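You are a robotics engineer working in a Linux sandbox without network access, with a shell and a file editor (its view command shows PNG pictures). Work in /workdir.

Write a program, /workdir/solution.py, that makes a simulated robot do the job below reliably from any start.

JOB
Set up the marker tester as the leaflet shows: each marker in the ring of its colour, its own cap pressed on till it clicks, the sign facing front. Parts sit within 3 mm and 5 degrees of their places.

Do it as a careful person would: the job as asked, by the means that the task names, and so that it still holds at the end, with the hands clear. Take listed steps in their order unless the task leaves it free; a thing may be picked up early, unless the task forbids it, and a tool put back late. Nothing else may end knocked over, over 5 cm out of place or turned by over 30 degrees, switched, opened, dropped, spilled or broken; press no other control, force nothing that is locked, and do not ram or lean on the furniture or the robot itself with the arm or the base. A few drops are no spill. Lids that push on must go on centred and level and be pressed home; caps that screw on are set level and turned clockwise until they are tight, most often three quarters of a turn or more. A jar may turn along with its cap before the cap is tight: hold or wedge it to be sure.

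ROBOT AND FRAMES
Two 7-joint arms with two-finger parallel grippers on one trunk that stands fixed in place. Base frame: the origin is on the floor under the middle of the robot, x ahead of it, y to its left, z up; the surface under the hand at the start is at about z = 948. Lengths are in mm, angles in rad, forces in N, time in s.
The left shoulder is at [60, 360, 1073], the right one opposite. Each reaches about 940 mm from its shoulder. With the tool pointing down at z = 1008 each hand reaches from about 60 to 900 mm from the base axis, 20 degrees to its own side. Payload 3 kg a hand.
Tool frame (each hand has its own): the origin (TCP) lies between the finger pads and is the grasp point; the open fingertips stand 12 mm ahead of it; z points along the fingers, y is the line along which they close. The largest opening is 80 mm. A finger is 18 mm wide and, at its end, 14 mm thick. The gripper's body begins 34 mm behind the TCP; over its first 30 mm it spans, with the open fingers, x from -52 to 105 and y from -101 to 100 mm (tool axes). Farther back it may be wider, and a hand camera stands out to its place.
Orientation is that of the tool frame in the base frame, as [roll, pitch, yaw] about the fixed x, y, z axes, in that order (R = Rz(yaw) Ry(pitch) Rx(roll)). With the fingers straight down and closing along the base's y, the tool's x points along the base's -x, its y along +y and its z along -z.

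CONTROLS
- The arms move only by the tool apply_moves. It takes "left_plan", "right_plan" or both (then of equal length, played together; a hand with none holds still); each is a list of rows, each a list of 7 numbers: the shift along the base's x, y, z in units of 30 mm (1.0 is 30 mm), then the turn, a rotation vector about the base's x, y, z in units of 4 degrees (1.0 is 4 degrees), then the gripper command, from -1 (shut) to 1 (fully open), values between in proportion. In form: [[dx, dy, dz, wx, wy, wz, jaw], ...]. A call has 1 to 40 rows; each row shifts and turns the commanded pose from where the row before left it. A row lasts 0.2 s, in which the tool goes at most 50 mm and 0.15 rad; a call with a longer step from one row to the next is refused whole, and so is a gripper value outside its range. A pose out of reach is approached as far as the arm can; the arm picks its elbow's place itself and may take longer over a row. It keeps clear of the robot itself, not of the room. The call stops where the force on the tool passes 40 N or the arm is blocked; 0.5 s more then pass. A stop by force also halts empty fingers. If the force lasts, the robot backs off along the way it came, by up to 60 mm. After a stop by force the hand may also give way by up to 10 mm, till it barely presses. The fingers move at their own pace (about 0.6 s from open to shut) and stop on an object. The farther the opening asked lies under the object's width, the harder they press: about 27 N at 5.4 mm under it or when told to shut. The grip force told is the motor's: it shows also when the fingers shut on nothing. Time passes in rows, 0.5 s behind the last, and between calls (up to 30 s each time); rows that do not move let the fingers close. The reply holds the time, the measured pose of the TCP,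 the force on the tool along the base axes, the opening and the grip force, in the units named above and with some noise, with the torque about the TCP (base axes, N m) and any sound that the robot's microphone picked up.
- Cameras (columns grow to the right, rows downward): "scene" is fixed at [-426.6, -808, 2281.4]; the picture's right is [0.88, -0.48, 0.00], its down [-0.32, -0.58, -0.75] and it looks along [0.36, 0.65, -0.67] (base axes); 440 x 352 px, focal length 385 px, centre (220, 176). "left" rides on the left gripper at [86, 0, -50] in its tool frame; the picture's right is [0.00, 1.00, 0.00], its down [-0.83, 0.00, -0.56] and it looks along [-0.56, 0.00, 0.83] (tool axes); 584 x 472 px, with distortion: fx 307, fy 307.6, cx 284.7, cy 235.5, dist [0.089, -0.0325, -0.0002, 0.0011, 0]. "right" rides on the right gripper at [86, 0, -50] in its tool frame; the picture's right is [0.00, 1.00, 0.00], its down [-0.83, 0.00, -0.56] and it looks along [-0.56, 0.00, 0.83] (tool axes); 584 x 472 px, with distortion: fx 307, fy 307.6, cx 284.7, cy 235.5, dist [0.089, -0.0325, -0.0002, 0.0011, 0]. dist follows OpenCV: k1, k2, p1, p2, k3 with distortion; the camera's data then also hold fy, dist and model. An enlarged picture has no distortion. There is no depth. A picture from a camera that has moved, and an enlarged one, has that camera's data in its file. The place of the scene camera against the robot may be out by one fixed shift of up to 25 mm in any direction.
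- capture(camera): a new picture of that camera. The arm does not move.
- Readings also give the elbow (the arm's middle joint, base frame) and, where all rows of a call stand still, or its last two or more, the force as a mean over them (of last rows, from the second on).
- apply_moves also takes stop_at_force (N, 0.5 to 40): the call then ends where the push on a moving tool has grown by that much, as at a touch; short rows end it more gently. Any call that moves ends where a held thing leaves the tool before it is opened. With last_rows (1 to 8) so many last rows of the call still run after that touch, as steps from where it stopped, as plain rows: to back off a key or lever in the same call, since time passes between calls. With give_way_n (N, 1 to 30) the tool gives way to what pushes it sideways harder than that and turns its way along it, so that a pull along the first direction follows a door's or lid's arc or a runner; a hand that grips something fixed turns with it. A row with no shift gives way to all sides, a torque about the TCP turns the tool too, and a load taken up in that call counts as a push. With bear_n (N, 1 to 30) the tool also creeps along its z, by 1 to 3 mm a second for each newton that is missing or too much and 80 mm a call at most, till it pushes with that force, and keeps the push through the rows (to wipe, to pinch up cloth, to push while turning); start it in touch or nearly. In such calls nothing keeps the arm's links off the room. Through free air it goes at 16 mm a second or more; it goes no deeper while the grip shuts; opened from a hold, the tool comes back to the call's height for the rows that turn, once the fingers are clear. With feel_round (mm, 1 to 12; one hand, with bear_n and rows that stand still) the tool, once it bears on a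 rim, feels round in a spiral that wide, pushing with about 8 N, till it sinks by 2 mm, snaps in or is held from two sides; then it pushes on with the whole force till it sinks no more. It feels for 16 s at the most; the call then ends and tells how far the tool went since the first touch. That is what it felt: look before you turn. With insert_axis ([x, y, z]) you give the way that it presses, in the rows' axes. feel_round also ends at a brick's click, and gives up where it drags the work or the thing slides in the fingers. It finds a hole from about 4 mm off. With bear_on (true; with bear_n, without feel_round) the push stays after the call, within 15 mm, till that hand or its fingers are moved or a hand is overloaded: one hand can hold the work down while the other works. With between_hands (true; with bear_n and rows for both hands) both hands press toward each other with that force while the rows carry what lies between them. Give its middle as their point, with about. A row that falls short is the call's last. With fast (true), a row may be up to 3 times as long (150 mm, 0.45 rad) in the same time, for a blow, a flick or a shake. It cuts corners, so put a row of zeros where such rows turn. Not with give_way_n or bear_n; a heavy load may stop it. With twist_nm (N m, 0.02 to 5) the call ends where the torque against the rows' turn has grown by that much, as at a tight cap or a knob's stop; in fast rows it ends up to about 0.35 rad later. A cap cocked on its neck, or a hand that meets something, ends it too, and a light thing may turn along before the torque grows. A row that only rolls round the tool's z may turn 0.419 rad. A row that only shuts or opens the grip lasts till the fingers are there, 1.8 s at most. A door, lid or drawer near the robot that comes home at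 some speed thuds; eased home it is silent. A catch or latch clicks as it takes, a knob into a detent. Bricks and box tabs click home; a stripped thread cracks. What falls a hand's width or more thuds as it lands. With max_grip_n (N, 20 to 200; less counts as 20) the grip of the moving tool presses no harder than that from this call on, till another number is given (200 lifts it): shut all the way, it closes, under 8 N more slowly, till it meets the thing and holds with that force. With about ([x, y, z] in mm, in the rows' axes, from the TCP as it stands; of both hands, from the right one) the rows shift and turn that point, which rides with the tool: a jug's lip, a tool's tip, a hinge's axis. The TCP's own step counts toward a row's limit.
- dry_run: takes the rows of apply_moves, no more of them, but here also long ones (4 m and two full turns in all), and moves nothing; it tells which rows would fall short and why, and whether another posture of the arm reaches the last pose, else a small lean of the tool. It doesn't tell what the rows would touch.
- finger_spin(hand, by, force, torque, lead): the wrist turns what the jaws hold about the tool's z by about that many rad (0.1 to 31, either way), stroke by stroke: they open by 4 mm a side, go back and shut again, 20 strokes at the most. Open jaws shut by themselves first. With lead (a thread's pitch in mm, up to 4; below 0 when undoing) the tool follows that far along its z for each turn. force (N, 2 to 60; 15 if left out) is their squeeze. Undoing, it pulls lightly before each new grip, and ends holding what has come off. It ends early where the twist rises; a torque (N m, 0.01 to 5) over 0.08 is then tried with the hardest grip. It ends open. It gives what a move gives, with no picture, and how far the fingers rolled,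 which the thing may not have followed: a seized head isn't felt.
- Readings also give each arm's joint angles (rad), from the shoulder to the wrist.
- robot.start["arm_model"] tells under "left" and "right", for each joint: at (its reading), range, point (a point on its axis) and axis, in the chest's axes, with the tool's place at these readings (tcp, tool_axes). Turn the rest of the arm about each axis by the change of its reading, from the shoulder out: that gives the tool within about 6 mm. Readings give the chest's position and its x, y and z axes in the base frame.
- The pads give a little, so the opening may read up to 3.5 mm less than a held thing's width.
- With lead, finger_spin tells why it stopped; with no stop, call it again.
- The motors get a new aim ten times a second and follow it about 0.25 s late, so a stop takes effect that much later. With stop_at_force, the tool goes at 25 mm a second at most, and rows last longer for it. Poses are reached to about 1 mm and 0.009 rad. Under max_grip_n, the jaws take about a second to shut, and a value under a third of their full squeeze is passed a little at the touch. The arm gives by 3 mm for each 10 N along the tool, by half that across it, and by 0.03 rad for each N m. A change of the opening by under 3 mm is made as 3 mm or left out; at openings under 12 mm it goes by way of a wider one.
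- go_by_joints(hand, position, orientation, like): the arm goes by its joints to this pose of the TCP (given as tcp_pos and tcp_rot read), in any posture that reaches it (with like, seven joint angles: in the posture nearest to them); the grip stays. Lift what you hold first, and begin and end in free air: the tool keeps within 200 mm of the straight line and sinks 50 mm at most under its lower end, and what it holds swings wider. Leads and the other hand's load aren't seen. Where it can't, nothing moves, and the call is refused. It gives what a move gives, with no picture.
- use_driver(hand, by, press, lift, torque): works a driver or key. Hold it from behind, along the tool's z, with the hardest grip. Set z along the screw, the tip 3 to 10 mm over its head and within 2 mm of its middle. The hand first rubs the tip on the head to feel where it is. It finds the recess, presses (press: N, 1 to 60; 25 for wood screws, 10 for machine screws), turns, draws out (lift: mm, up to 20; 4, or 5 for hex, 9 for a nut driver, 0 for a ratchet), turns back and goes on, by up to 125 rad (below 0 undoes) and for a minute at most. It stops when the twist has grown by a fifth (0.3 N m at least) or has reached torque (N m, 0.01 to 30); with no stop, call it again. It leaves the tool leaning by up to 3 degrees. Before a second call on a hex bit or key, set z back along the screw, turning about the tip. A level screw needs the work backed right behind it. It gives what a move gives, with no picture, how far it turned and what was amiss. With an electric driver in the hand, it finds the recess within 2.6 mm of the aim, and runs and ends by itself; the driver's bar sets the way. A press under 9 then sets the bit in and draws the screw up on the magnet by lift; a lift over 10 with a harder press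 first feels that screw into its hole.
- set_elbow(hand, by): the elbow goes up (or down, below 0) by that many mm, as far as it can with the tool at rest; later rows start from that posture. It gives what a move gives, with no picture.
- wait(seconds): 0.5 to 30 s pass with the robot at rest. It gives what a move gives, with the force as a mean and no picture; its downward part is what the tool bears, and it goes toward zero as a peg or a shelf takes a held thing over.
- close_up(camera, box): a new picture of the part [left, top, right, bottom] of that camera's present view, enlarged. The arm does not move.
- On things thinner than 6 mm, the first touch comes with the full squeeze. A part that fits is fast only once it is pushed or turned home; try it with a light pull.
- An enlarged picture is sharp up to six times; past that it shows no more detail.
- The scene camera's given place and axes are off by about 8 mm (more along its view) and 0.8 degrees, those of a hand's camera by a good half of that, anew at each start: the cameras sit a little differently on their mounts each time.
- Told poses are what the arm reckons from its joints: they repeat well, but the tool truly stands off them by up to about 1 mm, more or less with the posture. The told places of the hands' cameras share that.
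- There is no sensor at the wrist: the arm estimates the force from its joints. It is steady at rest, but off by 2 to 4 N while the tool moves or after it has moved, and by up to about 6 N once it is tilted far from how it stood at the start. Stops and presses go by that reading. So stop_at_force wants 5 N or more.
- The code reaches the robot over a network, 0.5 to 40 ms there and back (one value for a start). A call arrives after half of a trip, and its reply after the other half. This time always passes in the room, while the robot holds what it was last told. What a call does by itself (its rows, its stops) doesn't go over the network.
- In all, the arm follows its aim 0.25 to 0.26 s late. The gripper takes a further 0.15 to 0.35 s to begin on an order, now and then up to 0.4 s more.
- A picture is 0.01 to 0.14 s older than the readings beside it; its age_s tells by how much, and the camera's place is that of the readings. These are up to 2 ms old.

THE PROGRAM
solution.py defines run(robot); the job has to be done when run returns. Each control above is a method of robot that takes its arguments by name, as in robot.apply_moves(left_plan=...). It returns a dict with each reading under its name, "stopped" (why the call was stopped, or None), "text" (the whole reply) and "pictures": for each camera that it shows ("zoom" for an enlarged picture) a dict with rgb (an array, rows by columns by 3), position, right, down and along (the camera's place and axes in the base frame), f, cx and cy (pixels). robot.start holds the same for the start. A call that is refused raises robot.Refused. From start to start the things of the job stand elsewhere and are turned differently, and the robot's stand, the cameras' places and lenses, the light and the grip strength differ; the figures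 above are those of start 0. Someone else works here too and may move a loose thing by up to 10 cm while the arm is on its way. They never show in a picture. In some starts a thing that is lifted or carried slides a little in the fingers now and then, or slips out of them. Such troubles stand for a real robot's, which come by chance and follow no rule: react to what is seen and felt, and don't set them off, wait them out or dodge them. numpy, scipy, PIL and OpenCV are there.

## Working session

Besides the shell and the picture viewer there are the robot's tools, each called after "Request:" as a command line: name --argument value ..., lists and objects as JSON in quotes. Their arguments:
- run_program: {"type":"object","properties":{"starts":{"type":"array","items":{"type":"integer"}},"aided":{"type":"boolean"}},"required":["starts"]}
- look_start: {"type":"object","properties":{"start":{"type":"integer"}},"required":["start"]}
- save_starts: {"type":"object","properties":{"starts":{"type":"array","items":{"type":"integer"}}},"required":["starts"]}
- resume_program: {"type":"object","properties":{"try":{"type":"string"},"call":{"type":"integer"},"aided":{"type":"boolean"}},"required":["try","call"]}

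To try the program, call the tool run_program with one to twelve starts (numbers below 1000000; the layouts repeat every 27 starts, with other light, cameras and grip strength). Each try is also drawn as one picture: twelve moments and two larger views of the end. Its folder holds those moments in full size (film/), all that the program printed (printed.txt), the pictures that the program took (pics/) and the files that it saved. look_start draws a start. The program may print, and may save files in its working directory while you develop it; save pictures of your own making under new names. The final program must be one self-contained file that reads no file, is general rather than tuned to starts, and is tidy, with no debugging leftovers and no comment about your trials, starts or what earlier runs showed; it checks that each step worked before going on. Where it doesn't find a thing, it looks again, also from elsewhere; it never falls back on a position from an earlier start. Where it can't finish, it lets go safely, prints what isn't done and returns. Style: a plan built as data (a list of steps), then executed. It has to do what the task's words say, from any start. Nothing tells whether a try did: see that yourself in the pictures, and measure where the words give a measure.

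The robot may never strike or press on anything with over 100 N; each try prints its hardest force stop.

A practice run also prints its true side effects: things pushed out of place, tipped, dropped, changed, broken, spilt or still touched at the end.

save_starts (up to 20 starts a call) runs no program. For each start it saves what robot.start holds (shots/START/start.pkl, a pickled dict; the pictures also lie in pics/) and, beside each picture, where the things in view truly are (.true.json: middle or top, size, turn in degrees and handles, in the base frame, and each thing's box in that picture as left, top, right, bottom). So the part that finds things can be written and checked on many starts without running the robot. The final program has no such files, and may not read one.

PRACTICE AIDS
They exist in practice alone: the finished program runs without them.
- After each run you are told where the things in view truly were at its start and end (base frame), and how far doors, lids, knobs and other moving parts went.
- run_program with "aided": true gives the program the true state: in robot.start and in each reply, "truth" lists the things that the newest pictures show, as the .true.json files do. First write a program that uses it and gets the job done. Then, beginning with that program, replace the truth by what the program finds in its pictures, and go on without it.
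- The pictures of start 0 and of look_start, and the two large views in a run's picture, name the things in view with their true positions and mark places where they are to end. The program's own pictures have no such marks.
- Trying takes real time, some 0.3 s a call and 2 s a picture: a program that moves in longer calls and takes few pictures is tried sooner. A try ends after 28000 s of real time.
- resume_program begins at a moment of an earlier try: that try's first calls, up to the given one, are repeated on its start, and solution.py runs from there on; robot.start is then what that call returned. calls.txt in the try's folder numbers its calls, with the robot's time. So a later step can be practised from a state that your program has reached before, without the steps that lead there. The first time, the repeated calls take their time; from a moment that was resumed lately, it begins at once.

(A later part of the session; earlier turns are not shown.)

View /tmp/m.jpg

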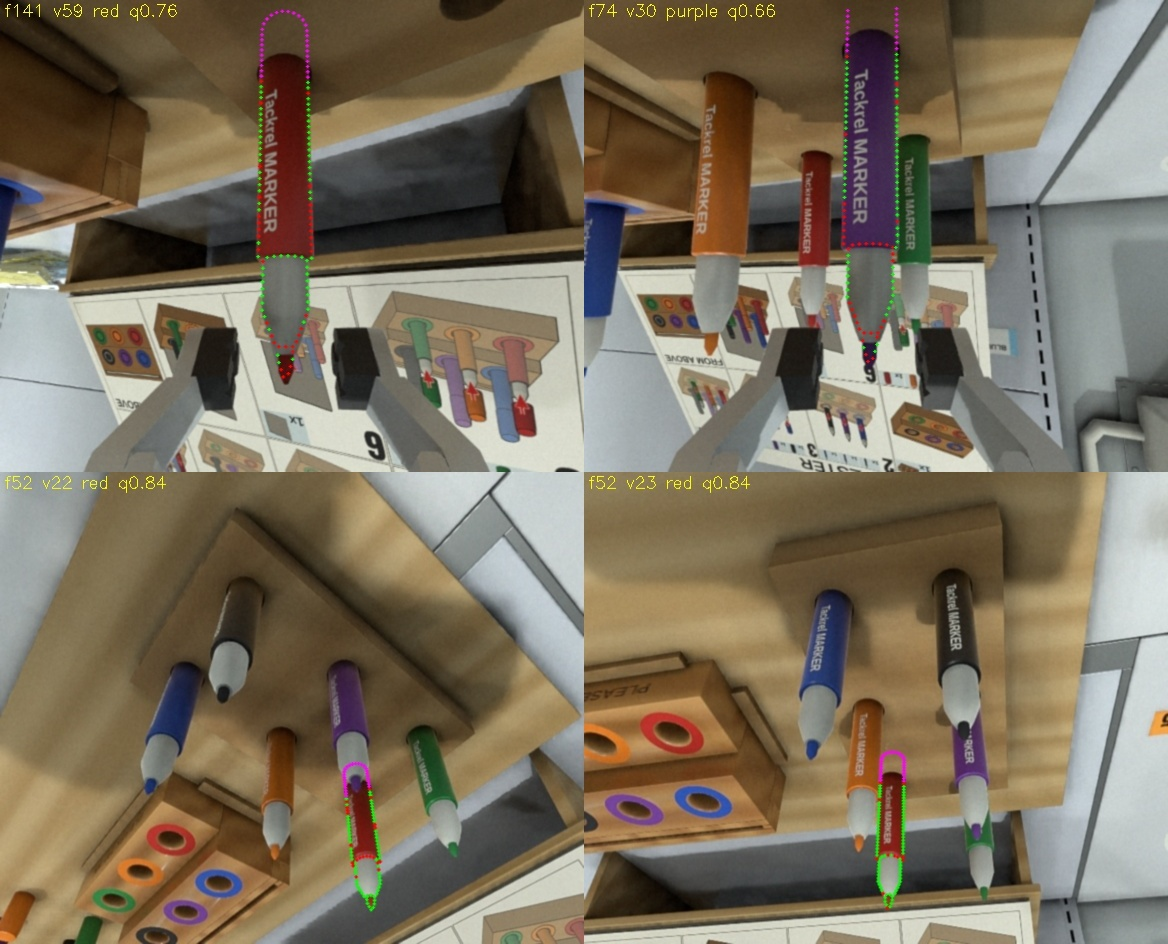

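```bash
cd /workdir; ls dev runs | head -100; wc -l dev/p*.py; cat dev/build.sh
```

```text
dev:
bak020
build.sh
collect.py
colstat.py
dbg.py
findcheck.py
geo.py
held.py
layouts.py
lg.sh
lib.py
m0.pkl
mc.py
mont.py
off.py
p1.py
p2.py
p3.py
p4.py
plancheck.py
prof.py
rect.py
swivel.py
vis0.py

runs:
002_start1
004_start0
005_start0
006_start0
007_start0
008_start0
009_start0
010_start0
011_start1
011_start13
011_start17
011_start18
011_start19
011_start2
011_start20
011_start4
011_start5
011_start6
011_start7
011_start9
012_start0
012_start3
013_start3
014_start0
014_start1
014_start3
015_start3
016_start3
017_start3
018_start0
019_start13
019_start17
019_start2
019_start20
019_start5
019_start8
020_start28
020_start29
020_start31
020_start33
020_start36
020_start37
020_start39
020_start40
020_start45
020_start46
021_start29
022_start29
022_start40
022_start56
022_start57
022_start58
022_start61
022_start62
022_start64
022_start68
022_start70
023_start56
024_start3
  526 dev/p1.py
  251 dev/p2.py
  509 dev/p3.py
  304 dev/p4.py
   49 dev/plancheck.py
   21 dev/prof.py
 1660 total
cd /workdir; cat dev/p1.py dev/p2.py dev/p3.py dev/p4.py > solution.py
[ "$1" = final ] || cat dev/dbg.py >> solution.py
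python3 -c "import ast;ast.parse(open('/workdir/solution.py').read())" && wc -l solution.py
```

```bash
cd /workdir; cat dev/p1.py
```

```text
"""Sets up the marker tester in the leaflet's order: back row of markers, their caps, front row, their caps, sign.

Lengths are in mm and angles in degrees. Everything is found with the hand cameras, which are first calibrated on
the stand's rings. Grips and routes are chosen against a model of the hand and of what has been seen.
"""
import itertools
from dataclasses import dataclass

import cv2
import numpy as np
from scipy.ndimage import gaussian_filter1d, maximum_filter
from scipy.optimize import least_squares
from scipy.sparse.csgraph import dijkstra
from scipy.spatial import ConvexHull
from scipy.spatial.transform import Rotation

# ---------------------------------------------------------------- geometry

UP = np.array([0.0, 0.0, 1.0])
DOWN = np.diag([-1.0, 1.0, -1.0])


class Trouble(Exception):
    """A check failed; the step has to be tried afresh."""


class NoRoute(Trouble):
    """An arm can't get to a pose; it has not moved."""


def unit(v):
    return v / np.maximum(np.linalg.norm(v, axis=-1, keepdims=True), 1e-9)


def dot(a, b):
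    return np.sum(a * b, axis=-1)


def turn(vector):
    """Rotation matrices from rotation vectors."""
    return Rotation.from_rotvec(np.array(vector, float), degrees=True).as_matrix()


def about(axis, angle):
    """Rotation matrices about the x, y or z axis."""
    return turn(np.multiply.outer(angle, np.eye(3)["xyz".index(axis)]))


def turn_vector(R):
    return Rotation.from_matrix(R).as_rotvec(degrees=True)


def swing(a, b):
    """The shortest rotation vector that takes direction a to direction b."""
    normal = np.cross(a, b) + [0.0, 1e-7, 0.0]
    return unit(normal) * np.degrees(np.arctan2(np.linalg.norm(normal, axis=-1), dot(a, b)))[..., None]


def heading(v):
    return np.degrees(np.arctan2(v[..., 1], v[..., 0]))


def wrap(angle):
    return (angle + 180) % 360 - 180


def pointing(azimuth, tilt):
    """The tool's orientation with the fingers tilted from straight down toward an azimuth, the camera below them."""
    return about("z", azimuth) @ about("y", -np.asarray(tilt, float)) @ DOWN


def grid(*axes):
    """All combinations of the given values, one to a row."""
    return np.stack(np.meshgrid(*axes, indexing="ij"), -1).reshape(-1, len(axes)).astype(float)


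class Pose:
    """A rigid placement, or a batch of them."""

    def __init__(self, p=(0, 0, 0), R=np.eye(3)):
        self.p, self.R = np.asarray(p, float), np.asarray(R, float)

    def __matmul__(self, other):
        return Pose(self.p + np.einsum("...ij,...j->...i", self.R, other.p), self.R @ other.R)

    def __call__(self, points):
        return np.asarray(points, float) @ self.R.T + self.p

    def __getitem__(self, index):
        return Pose(self.p[index], self.R[index])

    @property
    def axis(self):
        return self.R[..., 2]

    def inverse(self):
        back = np.swapaxes(self.R, -1, -2)
        return Pose(-np.einsum("...ij,...j->...i", back, self.p), back)

    def raised(self, by):
        return Pose(self.p + np.multiply.outer(by, UP), self.R)

    def nudged(self, change, pivot=(0, 0, 0)):
        """Shifted along and turned about its own axes, the turn being about a pivot."""
        R = turn(change[3:])
        return self @ Pose(change[:3] + pivot - R @ pivot, R)


def batch(poses):
    return Pose([pose.p for pose in poses], [pose.R for pose in poses])


def lathe(profile, sides=32):
    """Points on a body of revolution given as (height, radius) pairs."""
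    angles = np.linspace(0, 2 * np.pi, sides, endpoint=False)
    return np.array([(r * np.cos(a), r * np.sin(a), h) for h, r in profile for a in angles])


def block(xs, ys, zs, spacing):
    """Points on the top and the sides of a box."""
    points = grid(*(np.linspace(lo, hi, int(np.ceil((hi - lo) / spacing)) + 1) for lo, hi in (xs, ys, zs)))
    return points[np.isin(points[:, 0], xs) | np.isin(points[:, 1], ys) | (points[:, 2] == zs[1])]


# ---------------------------------------------------------------- the kit's shapes
# The kit's frame lies under the middle of the stand, on the board; x points to its back, y to the left.

TABLE_HEIGHT, BOARD_THICKNESS = 948.0, 11.0
BOARD = ((-171, 139), (-310, 310), (-BOARD_THICKNESS, 0))
TIERS = [((-58, -10), (-85, 85), (0, 35)), ((-10, 58), (-85, 85), (0, 55))]
RACK = ((-117, 74), (148, 260), (0, 24))
NEST = ((-68, 68), (-96, 96), (0, 7))
HOLDER = ((-40, 68), (-292, -268), (0, 24))
PEGS = grid((-91, -21, 49), (-215, -155), (0,))
RINGS = np.array([(x, y, z) for x, z in ((13, 55), (-33, 35)) for y in (52, 0, -52)], float)
ROWS = (range(0, 3), range(3, 6))
RING_OUTSIDE, RING_INSIDE, HOLE_DEPTH = 18.4, 11.1, 27.5
SLOT_FLOOR, SLOT_DEPTH = np.array([49.0, 0.0, 35.0]), 20.0
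BARREL_LENGTH, MARKER_LENGTH, CAP_LENGTH = 92.0, 127.0, 46.4
SIGN_HALF_WIDTH, SIGN_HEIGHT = 77.0, 175.0

FIXTURES = np.vstack(
    [block(*box, 7) for box in TIERS] + [block(*box, 10) for box in (RACK, NEST, HOLDER)]
    + [peg + lathe([(7, 6.1), (13, 6.1), (14.3, 4)], 12) for peg in PEGS]
    + [grid((137,), range(-170, 291, 12), (30, 55, 78))]
    + [grid((150 + 0.72 * rise,), range(-170, 291, 20), (80 + rise,)) for rise in range(0, 270, 20)])
STORES = np.vstack([block(*RACK[:2], (0, MARKER_LENGTH), 14), block((-66, 94), HOLDER[1], (0, SIGN_HEIGHT), 14)])


@dataclass(frozen=True, eq=False)
class Shape:
    """A part's form. Its z runs up from the end that goes in first; the sign's print faces its -x."""
    name: str
    length: float          # of the coloured body
    width: float           # between the fingers
    outline: np.ndarray    # corners of the coloured body
    surface: np.ndarray    # points on the whole part
    core: tuple            # the room that it needs when carried, as a rounded box: middle, half sizes, radius


MARKER = Shape("marker", BARREL_LENGTH, 18.0, lathe([(0.2, 8), (1.2, 8.85), (91.3, 8.85), (92, 8.4)]),
               lathe([(h, 9) for h in np.linspace(0, 92, 12)] + [(100, 7.3), (108, 7.3), (119, 3.3), (127, 1)], 10),
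               ((0, 0, 58.5), (0, 0, 63), 9.0))
NECK, NIB = lathe([(92, 7.25), (108, 7.25), (118.5, 3)]), lathe([(118.5, 2.3), (122, 2.3), (127, 0.6)], 12)
CAP = Shape("cap", CAP_LENGTH, 19.5, lathe([(0.3, 9.75), (35, 9.75), (46.1, 8.95)]),
            lathe([(h, 9.75) for h in np.linspace(0, 46.4, 8)] + [(46.4, 4)], 14),
            ((0, 0, 23.2), (0, 0, 17), 10.0))
SIGN = Shape("sign", SIGN_HEIGHT, 3.0, grid((-1.5, 1.5), (-SIGN_HALF_WIDTH, SIGN_HALF_WIDTH), (0, SIGN_HEIGHT)),
             grid((0,), np.linspace(-SIGN_HALF_WIDTH, SIGN_HALF_WIDTH, 21), np.linspace(0, SIGN_HEIGHT, 23)),
             ((0, 0, SIGN_HEIGHT / 2), (1.5, SIGN_HALF_WIDTH, SIGN_HEIGHT / 2), 0.0))


@dataclass(eq=False)
class Part:
    shape: Shape
    colour: str = None
    ring: int = None
    pose: Pose = None      # where it was last seen or felt
    known: bool = False    # whether it is believed to be there still
    ends_known: bool = False
    clicked: bool = False  # whether it was heard to click while it was held
    done: bool = False
    troubles: int = 0

    def __str__(self):
        return " ".join(filter(None, (self.colour, self.shape.name)))

    @property
    def middle(self):
        return self.pose((0, 0, self.shape.length / 2))

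    @property
    def upright(self):
        return abs(self.pose.axis[2]) > 0.7

    @property
    def bodies(self):
        """The convex pieces that show in a picture, as corners and colour."""
        return [(self.shape.outline, self.colour)] + [(NECK, "white"), (NIB, self.colour)] * (self.shape is MARKER)


def end_for_end(pose, shape):
    return pose @ Pose((0, 0, shape.length), about("x", 180))


def inside(box, points, margin=0.0):
    (x0, x1), (y0, y1), _ = box
    x, y = points[..., 0], points[..., 1]
    return (x > x0 - margin) & (x < x1 + margin) & (y > y0 - margin) & (y < y1 + margin)


def support_height(points):
    """The height of what lies under points of the kit's frame."""
    height = np.full(points.shape[:-1], -BOARD_THICKNESS)
    for box in (BOARD, RACK, *TIERS):
        height[inside(box, points)] = box[2][1]
    return height


# ---------------------------------------------------------------- vision

BOARD_RGB = np.array([130.0, 112.0, 79.0])
HUES = {"red": (1, 16, 0.45), "orange": (26, 8, 0.7), "green": (120, 45, 0.24),
        "blue": (225, 26, 0.24), "purple": (293, 38, 0.22)}    # middle, half range, least saturation
COLOURS = (*HUES, "black")


def ramp(value, middle, width):
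    return np.clip(0.5 + (value - middle) / width, 0, 1)


class View:
    """A picture with its camera's corrected pose and colour balance."""

    def __init__(self, picture, mount=np.zeros(6), gain=1.0):
        left, _, right = np.linalg.svd(np.array([picture[k] for k in ("right", "down", "along")]).T)
        self.picture = picture
        self.told = Pose(picture["position"], left @ right)
        self.camera = self.told.nudged(mount)
        self.rgb = cv2.GaussianBlur(np.float32(picture["rgb"] * gain), (0, 0), 0.6)
        self.maps = {}

    def project(self, points, camera=None):
        lens, local = self.picture, (camera or self.camera).inverse()(points)
        x, y = (local[..., i] / np.maximum(local[..., 2], 1.0) for i in (0, 1))
        if "dist" in lens:
            k1, k2, p1, p2, k3 = lens["dist"]
            rr = np.minimum(x * x + y * y, 2.0)
            bulge = 1 + rr * (k1 + rr * (k2 + rr * k3))
            x, y = (x * bulge + 2 * p1 * x * y + p2 * (rr + 2 * x * x),
                    y * bulge + 2 * p2 * x * y + p1 * (rr + 2 * y * y))
        return np.stack([lens["f"] * x + lens["cx"], lens.get("fy", lens["f"]) * y + lens["cy"]], -1)

    def scale(self, points):
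        """Pixels per mm at these points."""
        return self.picture["f"] / np.maximum(dot(points - self.camera.p, self.camera.axis), 1.0)

    def shows(self, pixels, border=2):
        return np.all((pixels >= border) & (pixels <= np.array(self.rgb.shape[1::-1]) - 1 - border), axis=-1)

    @staticmethod
    def read(image, pixels):
        """The image's values at these pixels; zero outside it."""
        flat = np.float32(pixels).reshape(-1, 2)
        rows = np.resize(flat, (len(flat) // 1000 + 1, 1000, 2))
        values = cv2.remap(image, rows, None, cv2.INTER_LINEAR).reshape(-1, *image.shape[2:])
        return values[:len(flat)].reshape(*pixels.shape[:-1], *image.shape[2:])

    def likeness(self, colour):
        """For each pixel, from 0 to 1, how well it shows this colour."""
        if colour not in self.maps:
            hue, saturation, value = cv2.split(cv2.cvtColor(self.rgb / 255, cv2.COLOR_RGB2HSV))
            value, chroma = value * 255, value * saturation * 255
            if colour == "black":
                mirrors_wood = abs(hue - 37) < 15
                like = ramp(-value, -58, 20) * ramp(-chroma, np.where(mirrors_wood, -28, -19), 10)
            elif colour == "white":
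                like = ramp(value, 65, 20) * ramp(-saturation, -0.25, 0.1)
            else:
                middle, spread, least = HUES[colour.removeprefix("shaded ")]
                like = ramp(-abs(wrap(hue - middle)), -spread, 6) * ramp(saturation, least, 0.12)
                like *= ramp(value, 62, 30) if colour == "orange" else ramp(chroma, 11, 6)
            self.maps[colour] = np.float32(like)
        return self.maps[colour]

    def share(self, colour, points):
        return self.read(self.likeness(colour), self.project(points))


def silhouette(view, bodies, pose, spacing):
    """For each convex body: its colour, points on its outline that no nearer body hides, and their outward normals."""
    nearer, eye = [], pose.inverse()(view.camera.p)
    for corners, colour in sorted(bodies, key=lambda body: max(body[0][:, 2].min() - eye[2], eye[2] - body[0][:, 2].max())):
        pixels = view.project(pose(corners))
        hull = ConvexHull(pixels, qhull_options="QJ")
        ring = np.append(hull.vertices, hull.vertices[0])
        edges = np.diff(pixels[ring], axis=0)
        along = np.append(0, np.cumsum(np.linalg.norm(edges, axis=1))) / view.scale(pose(corners.mean(0)))
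        at = np.linspace(0, along[-1], int(np.clip(along[-1] / spacing, 4, 200)), endpoint=False)
        points = np.stack([np.interp(at, along, corners[ring, i]) for i in range(3)], 1)
        normals = unit(edges[np.searchsorted(along, at, "right") - 1, ::-1] * (1, -1))
        spots = view.project(pose(points))
        free = view.shows(spots, 6)
        for sides in nearer:
            free &= (spots @ sides[:, :2].T + sides[:, 2]).max(1) > 2
        nearer.append(hull.equations)
        yield colour, points[free], normals[free]


def find_edges(view, points, normals, colour, reach):
    """Looks up to `reach` mm along the normals for the body's edge. Gives the pixels found and which are trustworthy."""
    scale = np.median(view.scale(points))
    half = int(2 * max(reach * scale, 1.5)) + 6
    steps = 0.5 * np.arange(-half, half + 1)
    start = view.project(points)
    lines = start[:, None] + normals[:, None] * steps[:, None]
    if colour and reach > 1:
        strength = -60 * gaussian_filter1d(view.read(view.likeness(colour), lines), 2.5, axis=1, order=1)
    else:
        strength = np.linalg.norm(gaussian_filter1d(view.read(view.rgb, lines), 2, axis=1, order=1), axis=2)
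    peak = 4 + (strength * (1 - 0.3 * (steps / steps[-1]) ** 2))[:, 4:-4].argmax(1)
    before, best, after = (strength[np.arange(len(points)), peak + i] for i in (-1, 0, 1))
    offset = steps[peak] + 0.25 * (before - after) / np.minimum(before - 2 * best + after, -1e-6)
    good = (best >= np.maximum(before, after)) & (best > 1.2) & view.shows(lines[:, [0, -1]], 0).all(1)
    found = start + normals * np.where(good, offset, 0)[:, None]
    if colour:
        within = found[:, None] - normals[:, None] * (1.5 + scale * np.array([[0.5], [1.5], [2.5], [4]]))
        good &= view.read(view.likeness(colour), within).max(1) > 0.4
    return found, good


def evened(start, found, normals, limit):
    """Edges found on a rod's two flanks, without the error in its width that their gloss brings."""
    wider, side = dot(found - start, normals), dot(normals, normals[:1]) > 0
    if min(side.sum(), (~side).sum()) < 3:
        return found
    return found - normals * np.clip((np.median(wider[side]) + np.median(wider[~side])) / 2, -limit, limit)


@dataclass
class Fit:
    pose: Pose
    quality: float = 0.0    # the share of the outline in view that has an edge where the pose puts it
    ends: float = 0.0       # the same share at that end of a rod which fits worse
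    misfit: float = 1.0


def fit(views, bodies, guess, spread, reaches=(5, 2.5, 1.2, 0.7), usable=None, start=None):
    """Moves a set of convex bodies (corners, colour) until their outlines lie on the edges in the pictures.

    `spread` tells how far the pose may be from the guess, along and about its own axes, and `usable` picks
    the points of the outline that nothing hides. A rod's flanks only tell where its axis is, not how near.
    """
    everything = np.vstack([corners for corners, _ in bodies])
    pivot, spacing = everything.mean(0), np.linalg.norm(np.ptp(everything, axis=0)) / 60
    change = np.zeros(6) if start is None else start
    for reach in reaches:
        pose, seen, tally = guess.nudged(change, pivot), [], []
        for view in views:
            for colour, points, normals in silhouette(view, bodies, pose, spacing):
                placed = pose(points)
                keep = usable(view, placed) if usable and len(points) else np.ones(len(points), bool)
                if not keep.any():
                    continue
                found, good = find_edges(view, placed, normals, colour, reach)
                pixels, scale = view.project(placed), view.scale(placed)[:, None]
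                flank = ~np.isin(points[:, 2], everything[:, 2]) & (np.hypot(*points.T[:2]) < 10)
                good, glossy = good & keep, good & keep & flank
                found[glossy] = evened(pixels[glossy], found[glossy], normals[glossy], 0.7 * scale[glossy])
                points[flank, :2] = 0
                found += view.project(pose(points)) - pixels
                seen.append((view, points[good], found[good], (normals / (scale + 1.3))[good]))
                tally.append((keep, good, keep & ~flank & (points[:, 2] < 10), keep & ~flank & (points[:, 2] > 10)))
        if sum(len(points) for _, points, _, _ in seen) < 12:
            return Fit(guess)

        def gaps(trial):
            moved = guess.nudged(trial, pivot)
            return np.concatenate([dot(view.project(moved(points)) - found, weights)
                                   for view, points, found, weights in seen])

        def residuals(trial):
            gap = gaps(trial) / (0.25 * reach)
            return np.append(0.5 * np.sign(gap) * np.sqrt(np.log1p(gap * gap)), trial / spread)

        change = least_squares(residuals, change, method="lm", max_nfev=120).x
    keep, good, *ends = np.hstack(tally)
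    gap, total = abs(gaps(change)), max(keep.sum(), 0.6 * len(keep), 50 * len(views))
    return Fit(guess.nudged(change, pivot), np.sum(gap < 0.5) / total,
               min((np.sum(gap[end[good]] < 0.5) + 1) / (end.sum() + 2) for end in ends),
               1 - np.sum(np.exp(-(gap / 0.3) ** 2)) / total)


def ring_band(radius, centre=(0, 0, 0)):
    return lathe([(0, radius)], 16) + centre


def ring_bodies(colours):
    return [(lathe([(0, RING_OUTSIDE)], 64) + ring, colour) for ring, colour in zip(RINGS, colours)]


def search_stand(view):
    """The stand's rough pose in a wide picture, from its pattern of six rings, or None."""
    step = 2.0
    xs, ys = np.arange(380, 940, step), np.arange(-560, 600, step)
    marked = np.maximum.reduce([view.likeness(colour) for colour in COLOURS])
    radius = step * np.hypot(*np.mgrid[-13:14, -13:14])
    band = np.float32((radius > RING_INSIDE + 1) & (radius < RING_OUTSIDE - 1))
    around = np.float32((radius > RING_OUTSIDE + 2) & (radius < RING_OUTSIDE + 7))
    level, ringness = TABLE_HEIGHT + BOARD_THICKNESS, {}
    for z in set(RINGS[:, 2]):
        plan = view.read(marked, view.project(grid(xs, ys, (level + z,)))).reshape(len(xs), len(ys))
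        ringness[z] = cv2.filter2D(plan, -1, band / band.sum() - around / around.sum())
    best, pose = 0.42, None
    for yaw in range(-60, 61, 3):
        offsets = np.rint(RINGS @ about("z", yaw).T / step).astype(int)
        score = np.mean([np.roll(ringness[ring[2]], -offset[:2], (0, 1)) for ring, offset in zip(RINGS, offsets)], 0)
        i, j = np.unravel_index(score.argmax(), score.shape)
        if score[i, j] > best:
            best, pose = score[i, j], Pose((xs[i], ys[j], level), about("z", yaw))
    return pose


def read_ring_colours(view, kit):
    """Gives each ring the colour that it shows, each colour once."""
    shares = [{colour: view.share(colour, kit(ring_band(14.7, ring))).mean() for colour in COLOURS} for ring in RINGS]
    return max(itertools.permutations(COLOURS), key=lambda order: sum(s[c] for s, c in zip(shares, order)))


def rod_pattern(part):
    """What a picture of a rod should and should not show: colour, weight, places along it and to its sides."""
    length, radius = part.shape.length, part.shape.width / 2
    body, beside = length * np.linspace(0.1, 0.9, 5), (-radius - 4, radius + 4)
    pattern = [(part.colour, 1.0, grid(body, (-0.7 * radius, 0, 0.7 * radius))), (part.colour, -0.6, grid(body, beside))]
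    if part.shape is CAP:
        return pattern + [(part.colour, -0.3, grid((-11, length + 11), (0,)))]
    return pattern + [("white", 0.6, grid((98, 107), (-4, 4))), ("white", -0.3, grid((100, 112), beside)),
                      ("white", -0.3, grid((70, 80), (-6, 6))), (part.colour, 0.3, grid((120, 123), (0,)))]


def search_rod(views, part, kit, others, leaning):
    """The likeliest rough poses of a marker or cap: standing or lying, or else leaning on something.

    `others` are things of its colour that are accounted for.
    """
    maps = [{colour: view.likeness(colour).copy() for colour in (part.colour, "white")} for view in views]
    for (view, like), corners in itertools.product(zip(views, maps), others):
        if np.all(view.scale(corners) < 30):
            cv2.fillConvexPoly(like[part.colour], cv2.convexHull(np.int32(view.project(corners))), 0.15)
    spots = grid(np.arange(-290, 150, 3), np.arange(-420, 420, 3), (0,))
    floor, anchor = support_height(spots), 0.85 * BARREL_LENGTH if part.shape is MARKER else CAP_LENGTH / 2
    yaws = range(0, 360 if part.shape is MARKER else 180, 10)
    if leaning:
        options = [([floor + lift for lift in range(12, int(anchor) + 6, 5)], grid(yaws, range(30, 151, 15)))]
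    else:
        options = [([floor + part.shape.width / 2], grid(yaws, (90,))),
                   ([np.where(inside(RACK, spots) & (part.shape is MARKER), 0, floor) + anchor], [(0, 0)])]
    found = []
    for heights, turns in options:
        anchors = kit(np.vstack([spots + np.outer(height, UP) for height in heights]))
        pixels = [view.project(anchors) for view in views]
        lit = np.prod([(view.read(cv2.blur(like[part.colour], (9, 9)), at) + 0.1) * view.shows(at)
                       for view, like, at in zip(views, maps, pixels)], 0) ** (1 / len(views))
        anchors = anchors[np.argsort(-lit)[:min(1200, np.sum(lit > 0.2))]]
        for yaw, tilt in turns if len(anchors) else ():
            R = about("z", yaw) @ about("y", tilt)
            axis, score = R[:, 2], 0
            for (view, like), (colour, weight, places) in itertools.product(zip(views, maps), rod_pattern(part)):
                across = unit(np.cross(anchors - view.camera.p, axis))
                points = anchors + (places[:, :1, None] - anchor) * axis + places[:, 1:, None] * across
                score += weight * view.read(like[colour], view.project(points)).mean(0) / len(views)
            found.append((score.max(), Pose(anchors[score.argmax()] - anchor * axis, R)))
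    return [pose for score, pose in sorted(found, key=lambda item: -item[0])[:3] if score > 0.3]


def fit_held_rod(view, part, guess):
    """The pose of a rod in the camera's own fingers, or None. If it has slid or tipped, its ends show how far."""
    shape, colour = part.shape, "shaded orange" if part.colour == "orange" else part.colour
    eye, grip = guess.inverse()([view.camera.p, view.tool.p])
    slide, tip = grid(np.linspace(-14, 14, 57), np.linspace(-21, 21, 85) if shape is MARKER else (0,)).T
    tipped = about("y", tip)
    poses = guess @ Pose(grip - tipped @ grip + slide[:, None] * tipped[..., 2], tipped)
    near_side = about("z", heading(eye) + np.arange(-45, 46, 15))[..., 0] * (shape.width / 2 - 0.5)

    def at(image, *heights):
        points = np.vstack([near_side + h * UP for h in heights])
        return view.read(image, view.project(poses.p[:, None] + points @ np.swapaxes(poses.R, 1, 2)))

    score = -np.hypot(slide, tip) / 100
    for end, inward in ((0, 1), (shape.length, -1)):
        step = np.linalg.norm(at(view.rgb, end + inward) - at(view.rgb, end - inward), axis=2)
        score += np.tanh(np.median(step, axis=1) / 30) * at(view.likeness(colour), *end + inward * np.array((1, 3, 6))).mean(1)
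    peaks = np.nonzero(score == maximum_filter(score.reshape(57, -1), 5).ravel())[0]
    best, to_beat = None, 0.4
    for start in [guess, *(poses[i] for i in peaks[np.argsort(-score[peaks])[:10]])]:
        found = fit([view], [(shape.outline, colour), *part.bodies[1:]], start, np.array([0.7, 0.4, 1.5, 0.7, 1.5, 0.01]),
                    (1, 1, 0.5), past_fingers)
        if found.quality + found.ends > to_beat:
            best, to_beat = found.pose, found.quality + found.ends + 0.1
            if found.quality > 0.7 and found.ends > 0.55:
                break
    return best


def mouth_evidence(views, part, usable):
    """Above zero where the cap's mouth is at the end where its pose has it; a size of one or more is a clear sign.

    A mouth is darker than its rim, and the closed end tapers.
    """
    sides = (part.pose, end_for_end(part.pose, CAP))
    fits = [fit(views, part.bodies, side, np.array([1, 1, 1, 2, 2, 0.01]), (0.7, 0.7), usable) for side in sides]
    evidence = (fits[1].misfit - fits[0].misfit) / 0.1
    for view, (sign, side) in itertools.product(views, zip((1, -1), sides)):
        facing = dot(unit(side.p - view.camera.p), side.axis)
        bore, rim = side(lathe([(0, 2), (0, 4), (0, 6)], 24)), side(lathe([(0, 8.4)], 24))
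        if facing > 0.35 and view.shows(view.project(side.p), 20) and usable(view, bore).mean() > 0.8:
            bore, rim = (view.read(view.rgb, view.project(points)).sum(1) for points in (bore, rim))
            darkness = 1 - np.percentile(bore, 30) / np.median(rim)
            evidence += sign * facing * np.clip((darkness - 0.14) / 0.1, -1, 1)
    return evidence


def shows_print(views, pose):
    """Whether the sign's face in these views, its -x one, bears the coloured strokes."""
    face = pose(grid((-1.5,), range(-55, 56, 2), range(60, 150)))
    return sum(view.share(colour, face).mean() for view in views for colour in ("red", "green", "blue")) > 0.02
```

```bash
cd /workdir; cat dev/p2.py
```

```text
# ---------------------------------------------------------------- arms

UPPER_ARM, FOREARM, FOREARM_KINK, WRIST_BACK, WRIST_ASIDE = 326.6, 392.8, 0.21, 207.0, 88.0
PAD_MIDDLE = 3.0
NECK_GRIP = 106.0    # where the pads are on a marker that has slid off its barrel
HAND_BOXES = [(Pose((-39.5, 0, -65.5)), (13.5, 22, 20.5)),             # behind the palm
              (Pose((96, 0, -68), about("y", -34)), (15, 15, 15)),     # camera
              (Pose((56, 0, -85), about("y", -25)), (34, 6, 6))]       # its stalk
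HAND_CORNERS = np.vstack([grid((-20, 20), (-101, 101), (-34,)), grid((-31, 31), (-101, 101), (-95, -150)),
                          lathe([(-100, 45), (-290, 45)], 12)]
                         + [at(grid(*[(-h, h) for h in half])) for at, half in HAND_BOXES])
HAND_SURFACE = np.vstack([block((-31, 31), (-101, 101), (-150, -34), 24), block((-10, 10), (-60, 60), (-34, 12), 24),
                          lathe([(h, 45) for h in range(-290, -150, 25)], 10), HAND_CORNERS])
FAR = 30.0    # a clearance beyond which nothing is gained
TOUCH = 8.0    # N


def box_distance(*beyond):
    """The distance from a box, given how far a point lies beyond each pair of its faces."""
    return np.sqrt(sum(np.maximum(b, 0) ** 2 for b in beyond)) + np.minimum(np.maximum.reduce(beyond), 0)


def hand_distance(points, opening):
    """The distance of points of the tool's frame from the fingers, the palm, the camera and the wrist."""
    x, y, z = abs(points[:, 0]), abs(points[:, 1]), points[:, 2]
    out = y - opening / 2
    parts = [box_distance(x - np.where(z < -7, 10.5, 9), np.maximum(-out, out - 14.5 - np.clip(12 - z, 0, 34) / 3),
                          abs(z + 11) - 23),
             box_distance(x - np.clip(20 - (z + 34) / 5.5, 20, 31), y - 101, abs(z + 92) - 58),
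             box_distance(np.hypot(x, y) - 45, abs(z + 195) - 95)]
    parts += [box_distance(*(abs(at.inverse()(points)) - half).T) for at, half in HAND_BOXES]
    return np.minimum.reduce(parts)


def fingertip_height(R):
    """How high the lowest corner of the slightly open fingers is above the TCP."""
    return 12 * R[..., 2, 2] - abs(R[..., 2, :2]) @ (9, 29)


def segment_distance(points, a, b):
    """The least distance of the points from each of the segments a-b."""
    line = b - a
    along, squared = points @ line.T - dot(a, line), dot(points, points)[:, None] - 2 * points @ a.T + dot(a, a)
    share = np.clip(along / dot(line, line), 0, 1)
    return np.sqrt(abs(squared - 2 * share * along + share ** 2 * dot(line, line)).min(0, initial=1e6))


class Hand:
    """One arm with its gripper and camera."""

    def __init__(self, robot, side):
        self.robot, self.side = robot, side
        self.outward = 1 if side == "left" else -1
        self.reply = start = robot.start
        self.shoulder = np.add(start["chest position"], np.array(start["arm_model"][side]["point"][0]) @ start["chest axes"])
        self.opening = 80.0
        self.held = None          # the part in the fingers
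        self.hold = None          # its pose in the tool's frame
        self.gap = None           # the opening with which it was taken
        self.mount, self.gain = np.zeros(6), 1.0
        self.lens = View(start["pictures"][side])
        self.eye = self.pose.inverse() @ self.lens.told

    def reading(self, name):
        return self.reply[f"{self.side}_{name}"]

    @property
    def pose(self):
        return Pose(self.reading("tcp_pos"), Rotation.from_euler("xyz", self.reading("tcp_rot")).as_matrix())

    def azimuth_to(self, point):
        return heading(point - self.shoulder)

    # -- the arm as a model

    def posture(self, tools):
        """For tool poses, with the elbow up: the elbow, the wrist, the way from it to the tool's axis, the wrist's bend."""
        hub = wrist = tools.p - WRIST_BACK * tools.axis
        for _ in range(4):
            line = unit(wrist - self.shoulder)
            upward = unit(UP - line * line[..., 2:])
            span = np.clip(np.linalg.norm(wrist - self.shoulder, axis=-1, keepdims=True), 150, UPPER_ARM + FOREARM - 1)
            dip = np.arccos((FOREARM ** 2 + span ** 2 - UPPER_ARM ** 2) / (2 * FOREARM * span))
            forearm = line * np.cos(dip + FOREARM_KINK) - upward * np.sin(dip + FOREARM_KINK)
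            ahead = unit(forearm - tools.axis * dot(forearm, tools.axis)[..., None])
            wrist = hub - WRIST_ASIDE * ahead
        elbow = wrist - FOREARM * (line * np.cos(dip) - upward * np.sin(dip))
        return elbow, wrist, ahead, np.degrees(np.arccos(np.clip(dot(forearm, tools.axis), -1, 1)))

    def roll(self, tools):
        """How far tool poses are turned about the fingers from the arm's own direction, counted outward."""
        yaw = heading(-(turn(swing(tools.axis, -UP)) @ tools.R)[..., 0])
        return wrap(self.outward * (yaw - self.azimuth_to(tools.p)) + 45) - 45

    def ease(self, tools):
        """How well tool poses are within the arm's range: mm of reach to spare, less near the joints' ends."""
        _, wrist, _, bend = self.posture(tools)
        spare = UPPER_ARM + FOREARM + 4 - np.linalg.norm(wrist - self.shoulder, axis=-1)
        roll = self.roll(tools)
        return np.minimum.reduce([spare, 115 - roll, roll + 210, 168 - bend])

    def surface(self):
        """Points on the hand and the forearm as they stand."""
        elbow, wrist, _, _ = self.posture(self.pose)
        forearm = Pose(wrist, turn(swing(UP, unit(elbow - wrist))))
        return np.vstack([self.pose(HAND_SURFACE), forearm(lathe([(h, 65) for h in range(-60, 400, 30)], 12))])

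    def clearance(self, tools, cloud, floor, opening, load=None):
        """The least distance of the hand, the forearm and a load (shape, hold) from the points and the floor."""
        opening = np.broadcast_to(opening, len(tools.p))
        least = np.full(len(tools.p), FAR)
        tall = cloud[cloud[:, 2] > floor + 50][::2]
        for first in range(0, len(least), 100):
            rows = slice(first, first + 100)
            some = tools[rows]
            local = np.float32(cloud) @ np.float32(some.R) - np.float32(some.p[:, None] @ some.R)
            near = (local[..., 2] < 12 + FAR) & (abs(local[..., 1]) < 101 + FAR) & (abs(local[..., 0] - 30) < 90 + FAR)
            pose_index = np.nonzero(near)[0]
            np.minimum.at(least[rows], pose_index, hand_distance(local[near], opening[rows][pose_index]))
            if load:
                middle, half, radius = load[0].core
                beyond = abs(load[1].inverse()(local) - middle) - half
                least[rows] = np.minimum(least[rows], box_distance(*np.moveaxis(beyond, -1, 0)).min(1) - radius)
        elbow, wrist, ahead, _ = self.posture(tools)
        inward = self.outward * np.cross(tools.axis, ahead)
        for end, radius in ((wrist + 78 * inward, 54), (wrist + 80 * ahead, 48), (elbow, 58)):
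            above = np.minimum(wrist[:, 2], end[:, 2]) - floor
            least = np.minimum(least, np.minimum(segment_distance(tall, wrist, end), above) - radius)
        lowest = np.minimum(fingertip_height(tools.R) + 5, (tools.R[:, 2] @ HAND_CORNERS.T).min(1))
        return np.minimum(least, tools.p[:, 2] + lowest - floor)

    def between(self, a, b, step, angle_step):
        """Poses from a to b; the hand rolls the way that its last joint allows."""
        tilts = [swing(-UP, pose.axis) for pose in (a, b)]
        yaws = [self.azimuth_to(pose.p) + self.outward * self.roll(pose) for pose in (a, b)]
        angle = np.linalg.norm(tilts[1] - tilts[0]) + abs(yaws[1] - yaws[0])
        count = int(max(1, np.ceil(np.linalg.norm(b.p - a.p) / step), np.ceil(angle / angle_step)))
        return [Pose(a.p + s * (b.p - a.p), turn(tilts[0] + s * (tilts[1] - tilts[0]))
                     @ about("z", yaws[0] + s * (yaws[1] - yaws[0])) @ DOWN) for s in np.arange(1, count + 1) / count]

    def along(self, start, stops, step, angle_step):
        return [pose for a, b in zip([start, *stops], stops) for pose in self.between(a, b, step, angle_step)]

    # -- moving

    def rows(self, poses):
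        jaw = float(np.clip(self.opening / 40 - 1, -1, 1))
        return [[*map(float, (b.p - a.p) / 30), *map(float, turn_vector(b.R @ a.R.T) / 4), jaw]
                for a, b in zip([self.pose, *poses], poses)]

    def can_follow(self, stops):
        rows = self.rows(self.along(self.pose, stops, 200, 40))[:40]
        return "fall short" not in self.robot.dry_run(**{f"{self.side}_plan": rows})["text"]

    def play(self, poses, **options):
        """Runs through at most 40 poses, a row for each. Tells whether the way was cut short."""
        self.reply = self.robot.apply_moves(**{f"{self.side}_plan": self.rows(poses)}, **options)
        if part := self.held:
            if part.shape is MARKER and self.reading("opening") < self.gap - 2.3:
                self.gap = self.reading("opening")
                self.hold = self.hold @ Pose((self.hold.inverse()((0, 0, PAD_MIDDLE))[2] - NECK_GRIP) * UP)
            part.pose = self.pose @ self.hold
            part.clicked |= any(word in str(self.reply.get("heard")) for word in ("snap", "click"))
            if self.reading("opening") < 0.5 * part.shape.width:
                self.held, part.known = None, False
                part.pose = Pose(np.append(part.middle[:2], TABLE_HEIGHT), about("y", 90))
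                raise Trouble(f"the {part} slipped out of the fingers")
        return bool(self.reply["stopped"])

    def miss(self, goal):
        """How far the fingers, and what they might hold, are from where a goal would have them."""
        pose = self.pose
        return np.linalg.norm(pose.p - goal.p) + np.linalg.norm(turn_vector(pose.R @ goal.R.T))

    def follow(self, stops, slow=None, within=3.0):
        """Goes through free air by way of these poses, slowly where asked, and comes to rest at the last."""
        poses = []
        for i, (a, b) in enumerate(zip([self.pose, *stops], stops)):
            poses += self.between(a, b, *((14, 4) if slow is None or slow[i] else (36, 7))) + [b]
        for _ in range(len(poses) // 38 + 3):
            if self.play(poses[:38]):
                raise Trouble(f"the {self.side} hand was stopped on its way: {self.reply['stopped']}")
            if len(poses) <= 38 and self.miss(stops[-1]) < within:
                return
            if np.linalg.norm(self.reading("contact_force")) > 2 * TOUCH:
                raise Trouble(f"the {self.side} hand has run into something")
            poses = poses[38:] or stops[-1:]
            poses = self.between(self.pose, poses[0], 14, 4) + poses
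        if self.miss(stops[-1]) > 5:
            raise Trouble(f"the {self.side} hand did not get where it was sent")

    def rise(self, by):
        self.follow([self.pose.raised(by)], within=8)

    def feel(self, goal):
        """Creeps toward the goal. Tells whether it touched something."""
        return self.play(self.between(self.pose, goal, 4.5, 3)[:40], stop_at_force=TOUCH)

    def press_down(self, force):
        self.play([self.pose] * 8, bear_n=force, insert_axis=[0, 0, -1])

    def open(self, width):
        self.held = None
        if width != self.opening:
            self.opening = width
            self.play([self.pose])

    def grip(self, part, pick, hold, width):
        """Shuts the fingers on a part that should be about this wide; they centre it between them."""
        error, before = self.pose.inverse() @ pick, self.opening
        self.open(0.0)
        self.gap = self.reading("opening")
        if not max(width - 4, width / 2) < self.gap < width + 3:
            self.open(before)
            part.known = False
            raise Trouble(f"the fingers shut to {self.gap} mm on the {part}")
        self.held, self.hold = part, Pose(error.p * (1, 0, 1), about("y", turn_vector(error.R)[1])) @ hold

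    # -- looking

    def picture(self, points=None):
        """A wide picture, or one enlarged on these points. The view also holds the tool's pose at that moment."""
        box = None
        if points is not None:
            pixels = self.lens.project(points, (self.pose @ self.eye).nudged(self.mount))
            size = np.array(self.lens.rgb.shape[1::-1]) - 1
            half = size / 2 * np.clip(np.max(np.ptp(pixels, axis=0) / size) * 1.1, 1 / 6, 1)
            middle = np.clip((pixels.min(0) + pixels.max(0)) / 2, half, size - half)
            if half[0] < 0.42 * size[0]:
                box = [int(round(v)) for v in (*(middle - half), *(middle + half))]
        if box:
            picture = self.robot.close_up(camera=self.side, box=box)["pictures"]["zoom"]
        else:
            picture = self.robot.capture(camera=self.side)["pictures"][self.side]
        view = View(picture, self.mount, self.gain)
        view.tool, view.opening = view.told @ self.eye.inverse(), self.reading("opening")
        return view


def past_fingers(view, points):
    """Which points the view's own fingers don't hide or crowd."""
    ends, eye = view.tool.inverse()(points), view.tool.inverse()(view.camera.p)
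    hidden = np.zeros(len(points), bool)
    for x in (11, 0, -11):
        share = np.clip((eye[0] - x) / np.maximum(eye[0] - ends[:, 0], 1e-3), 0, 1.1)
        _, y, z = (eye + share[:, None] * (ends - eye)).T
        out = abs(y) - view.opening / 2
        hidden |= (share < 1.1) & (z < 14.5) & (out > -2.5) & (out < 30)
    return ~hidden
```

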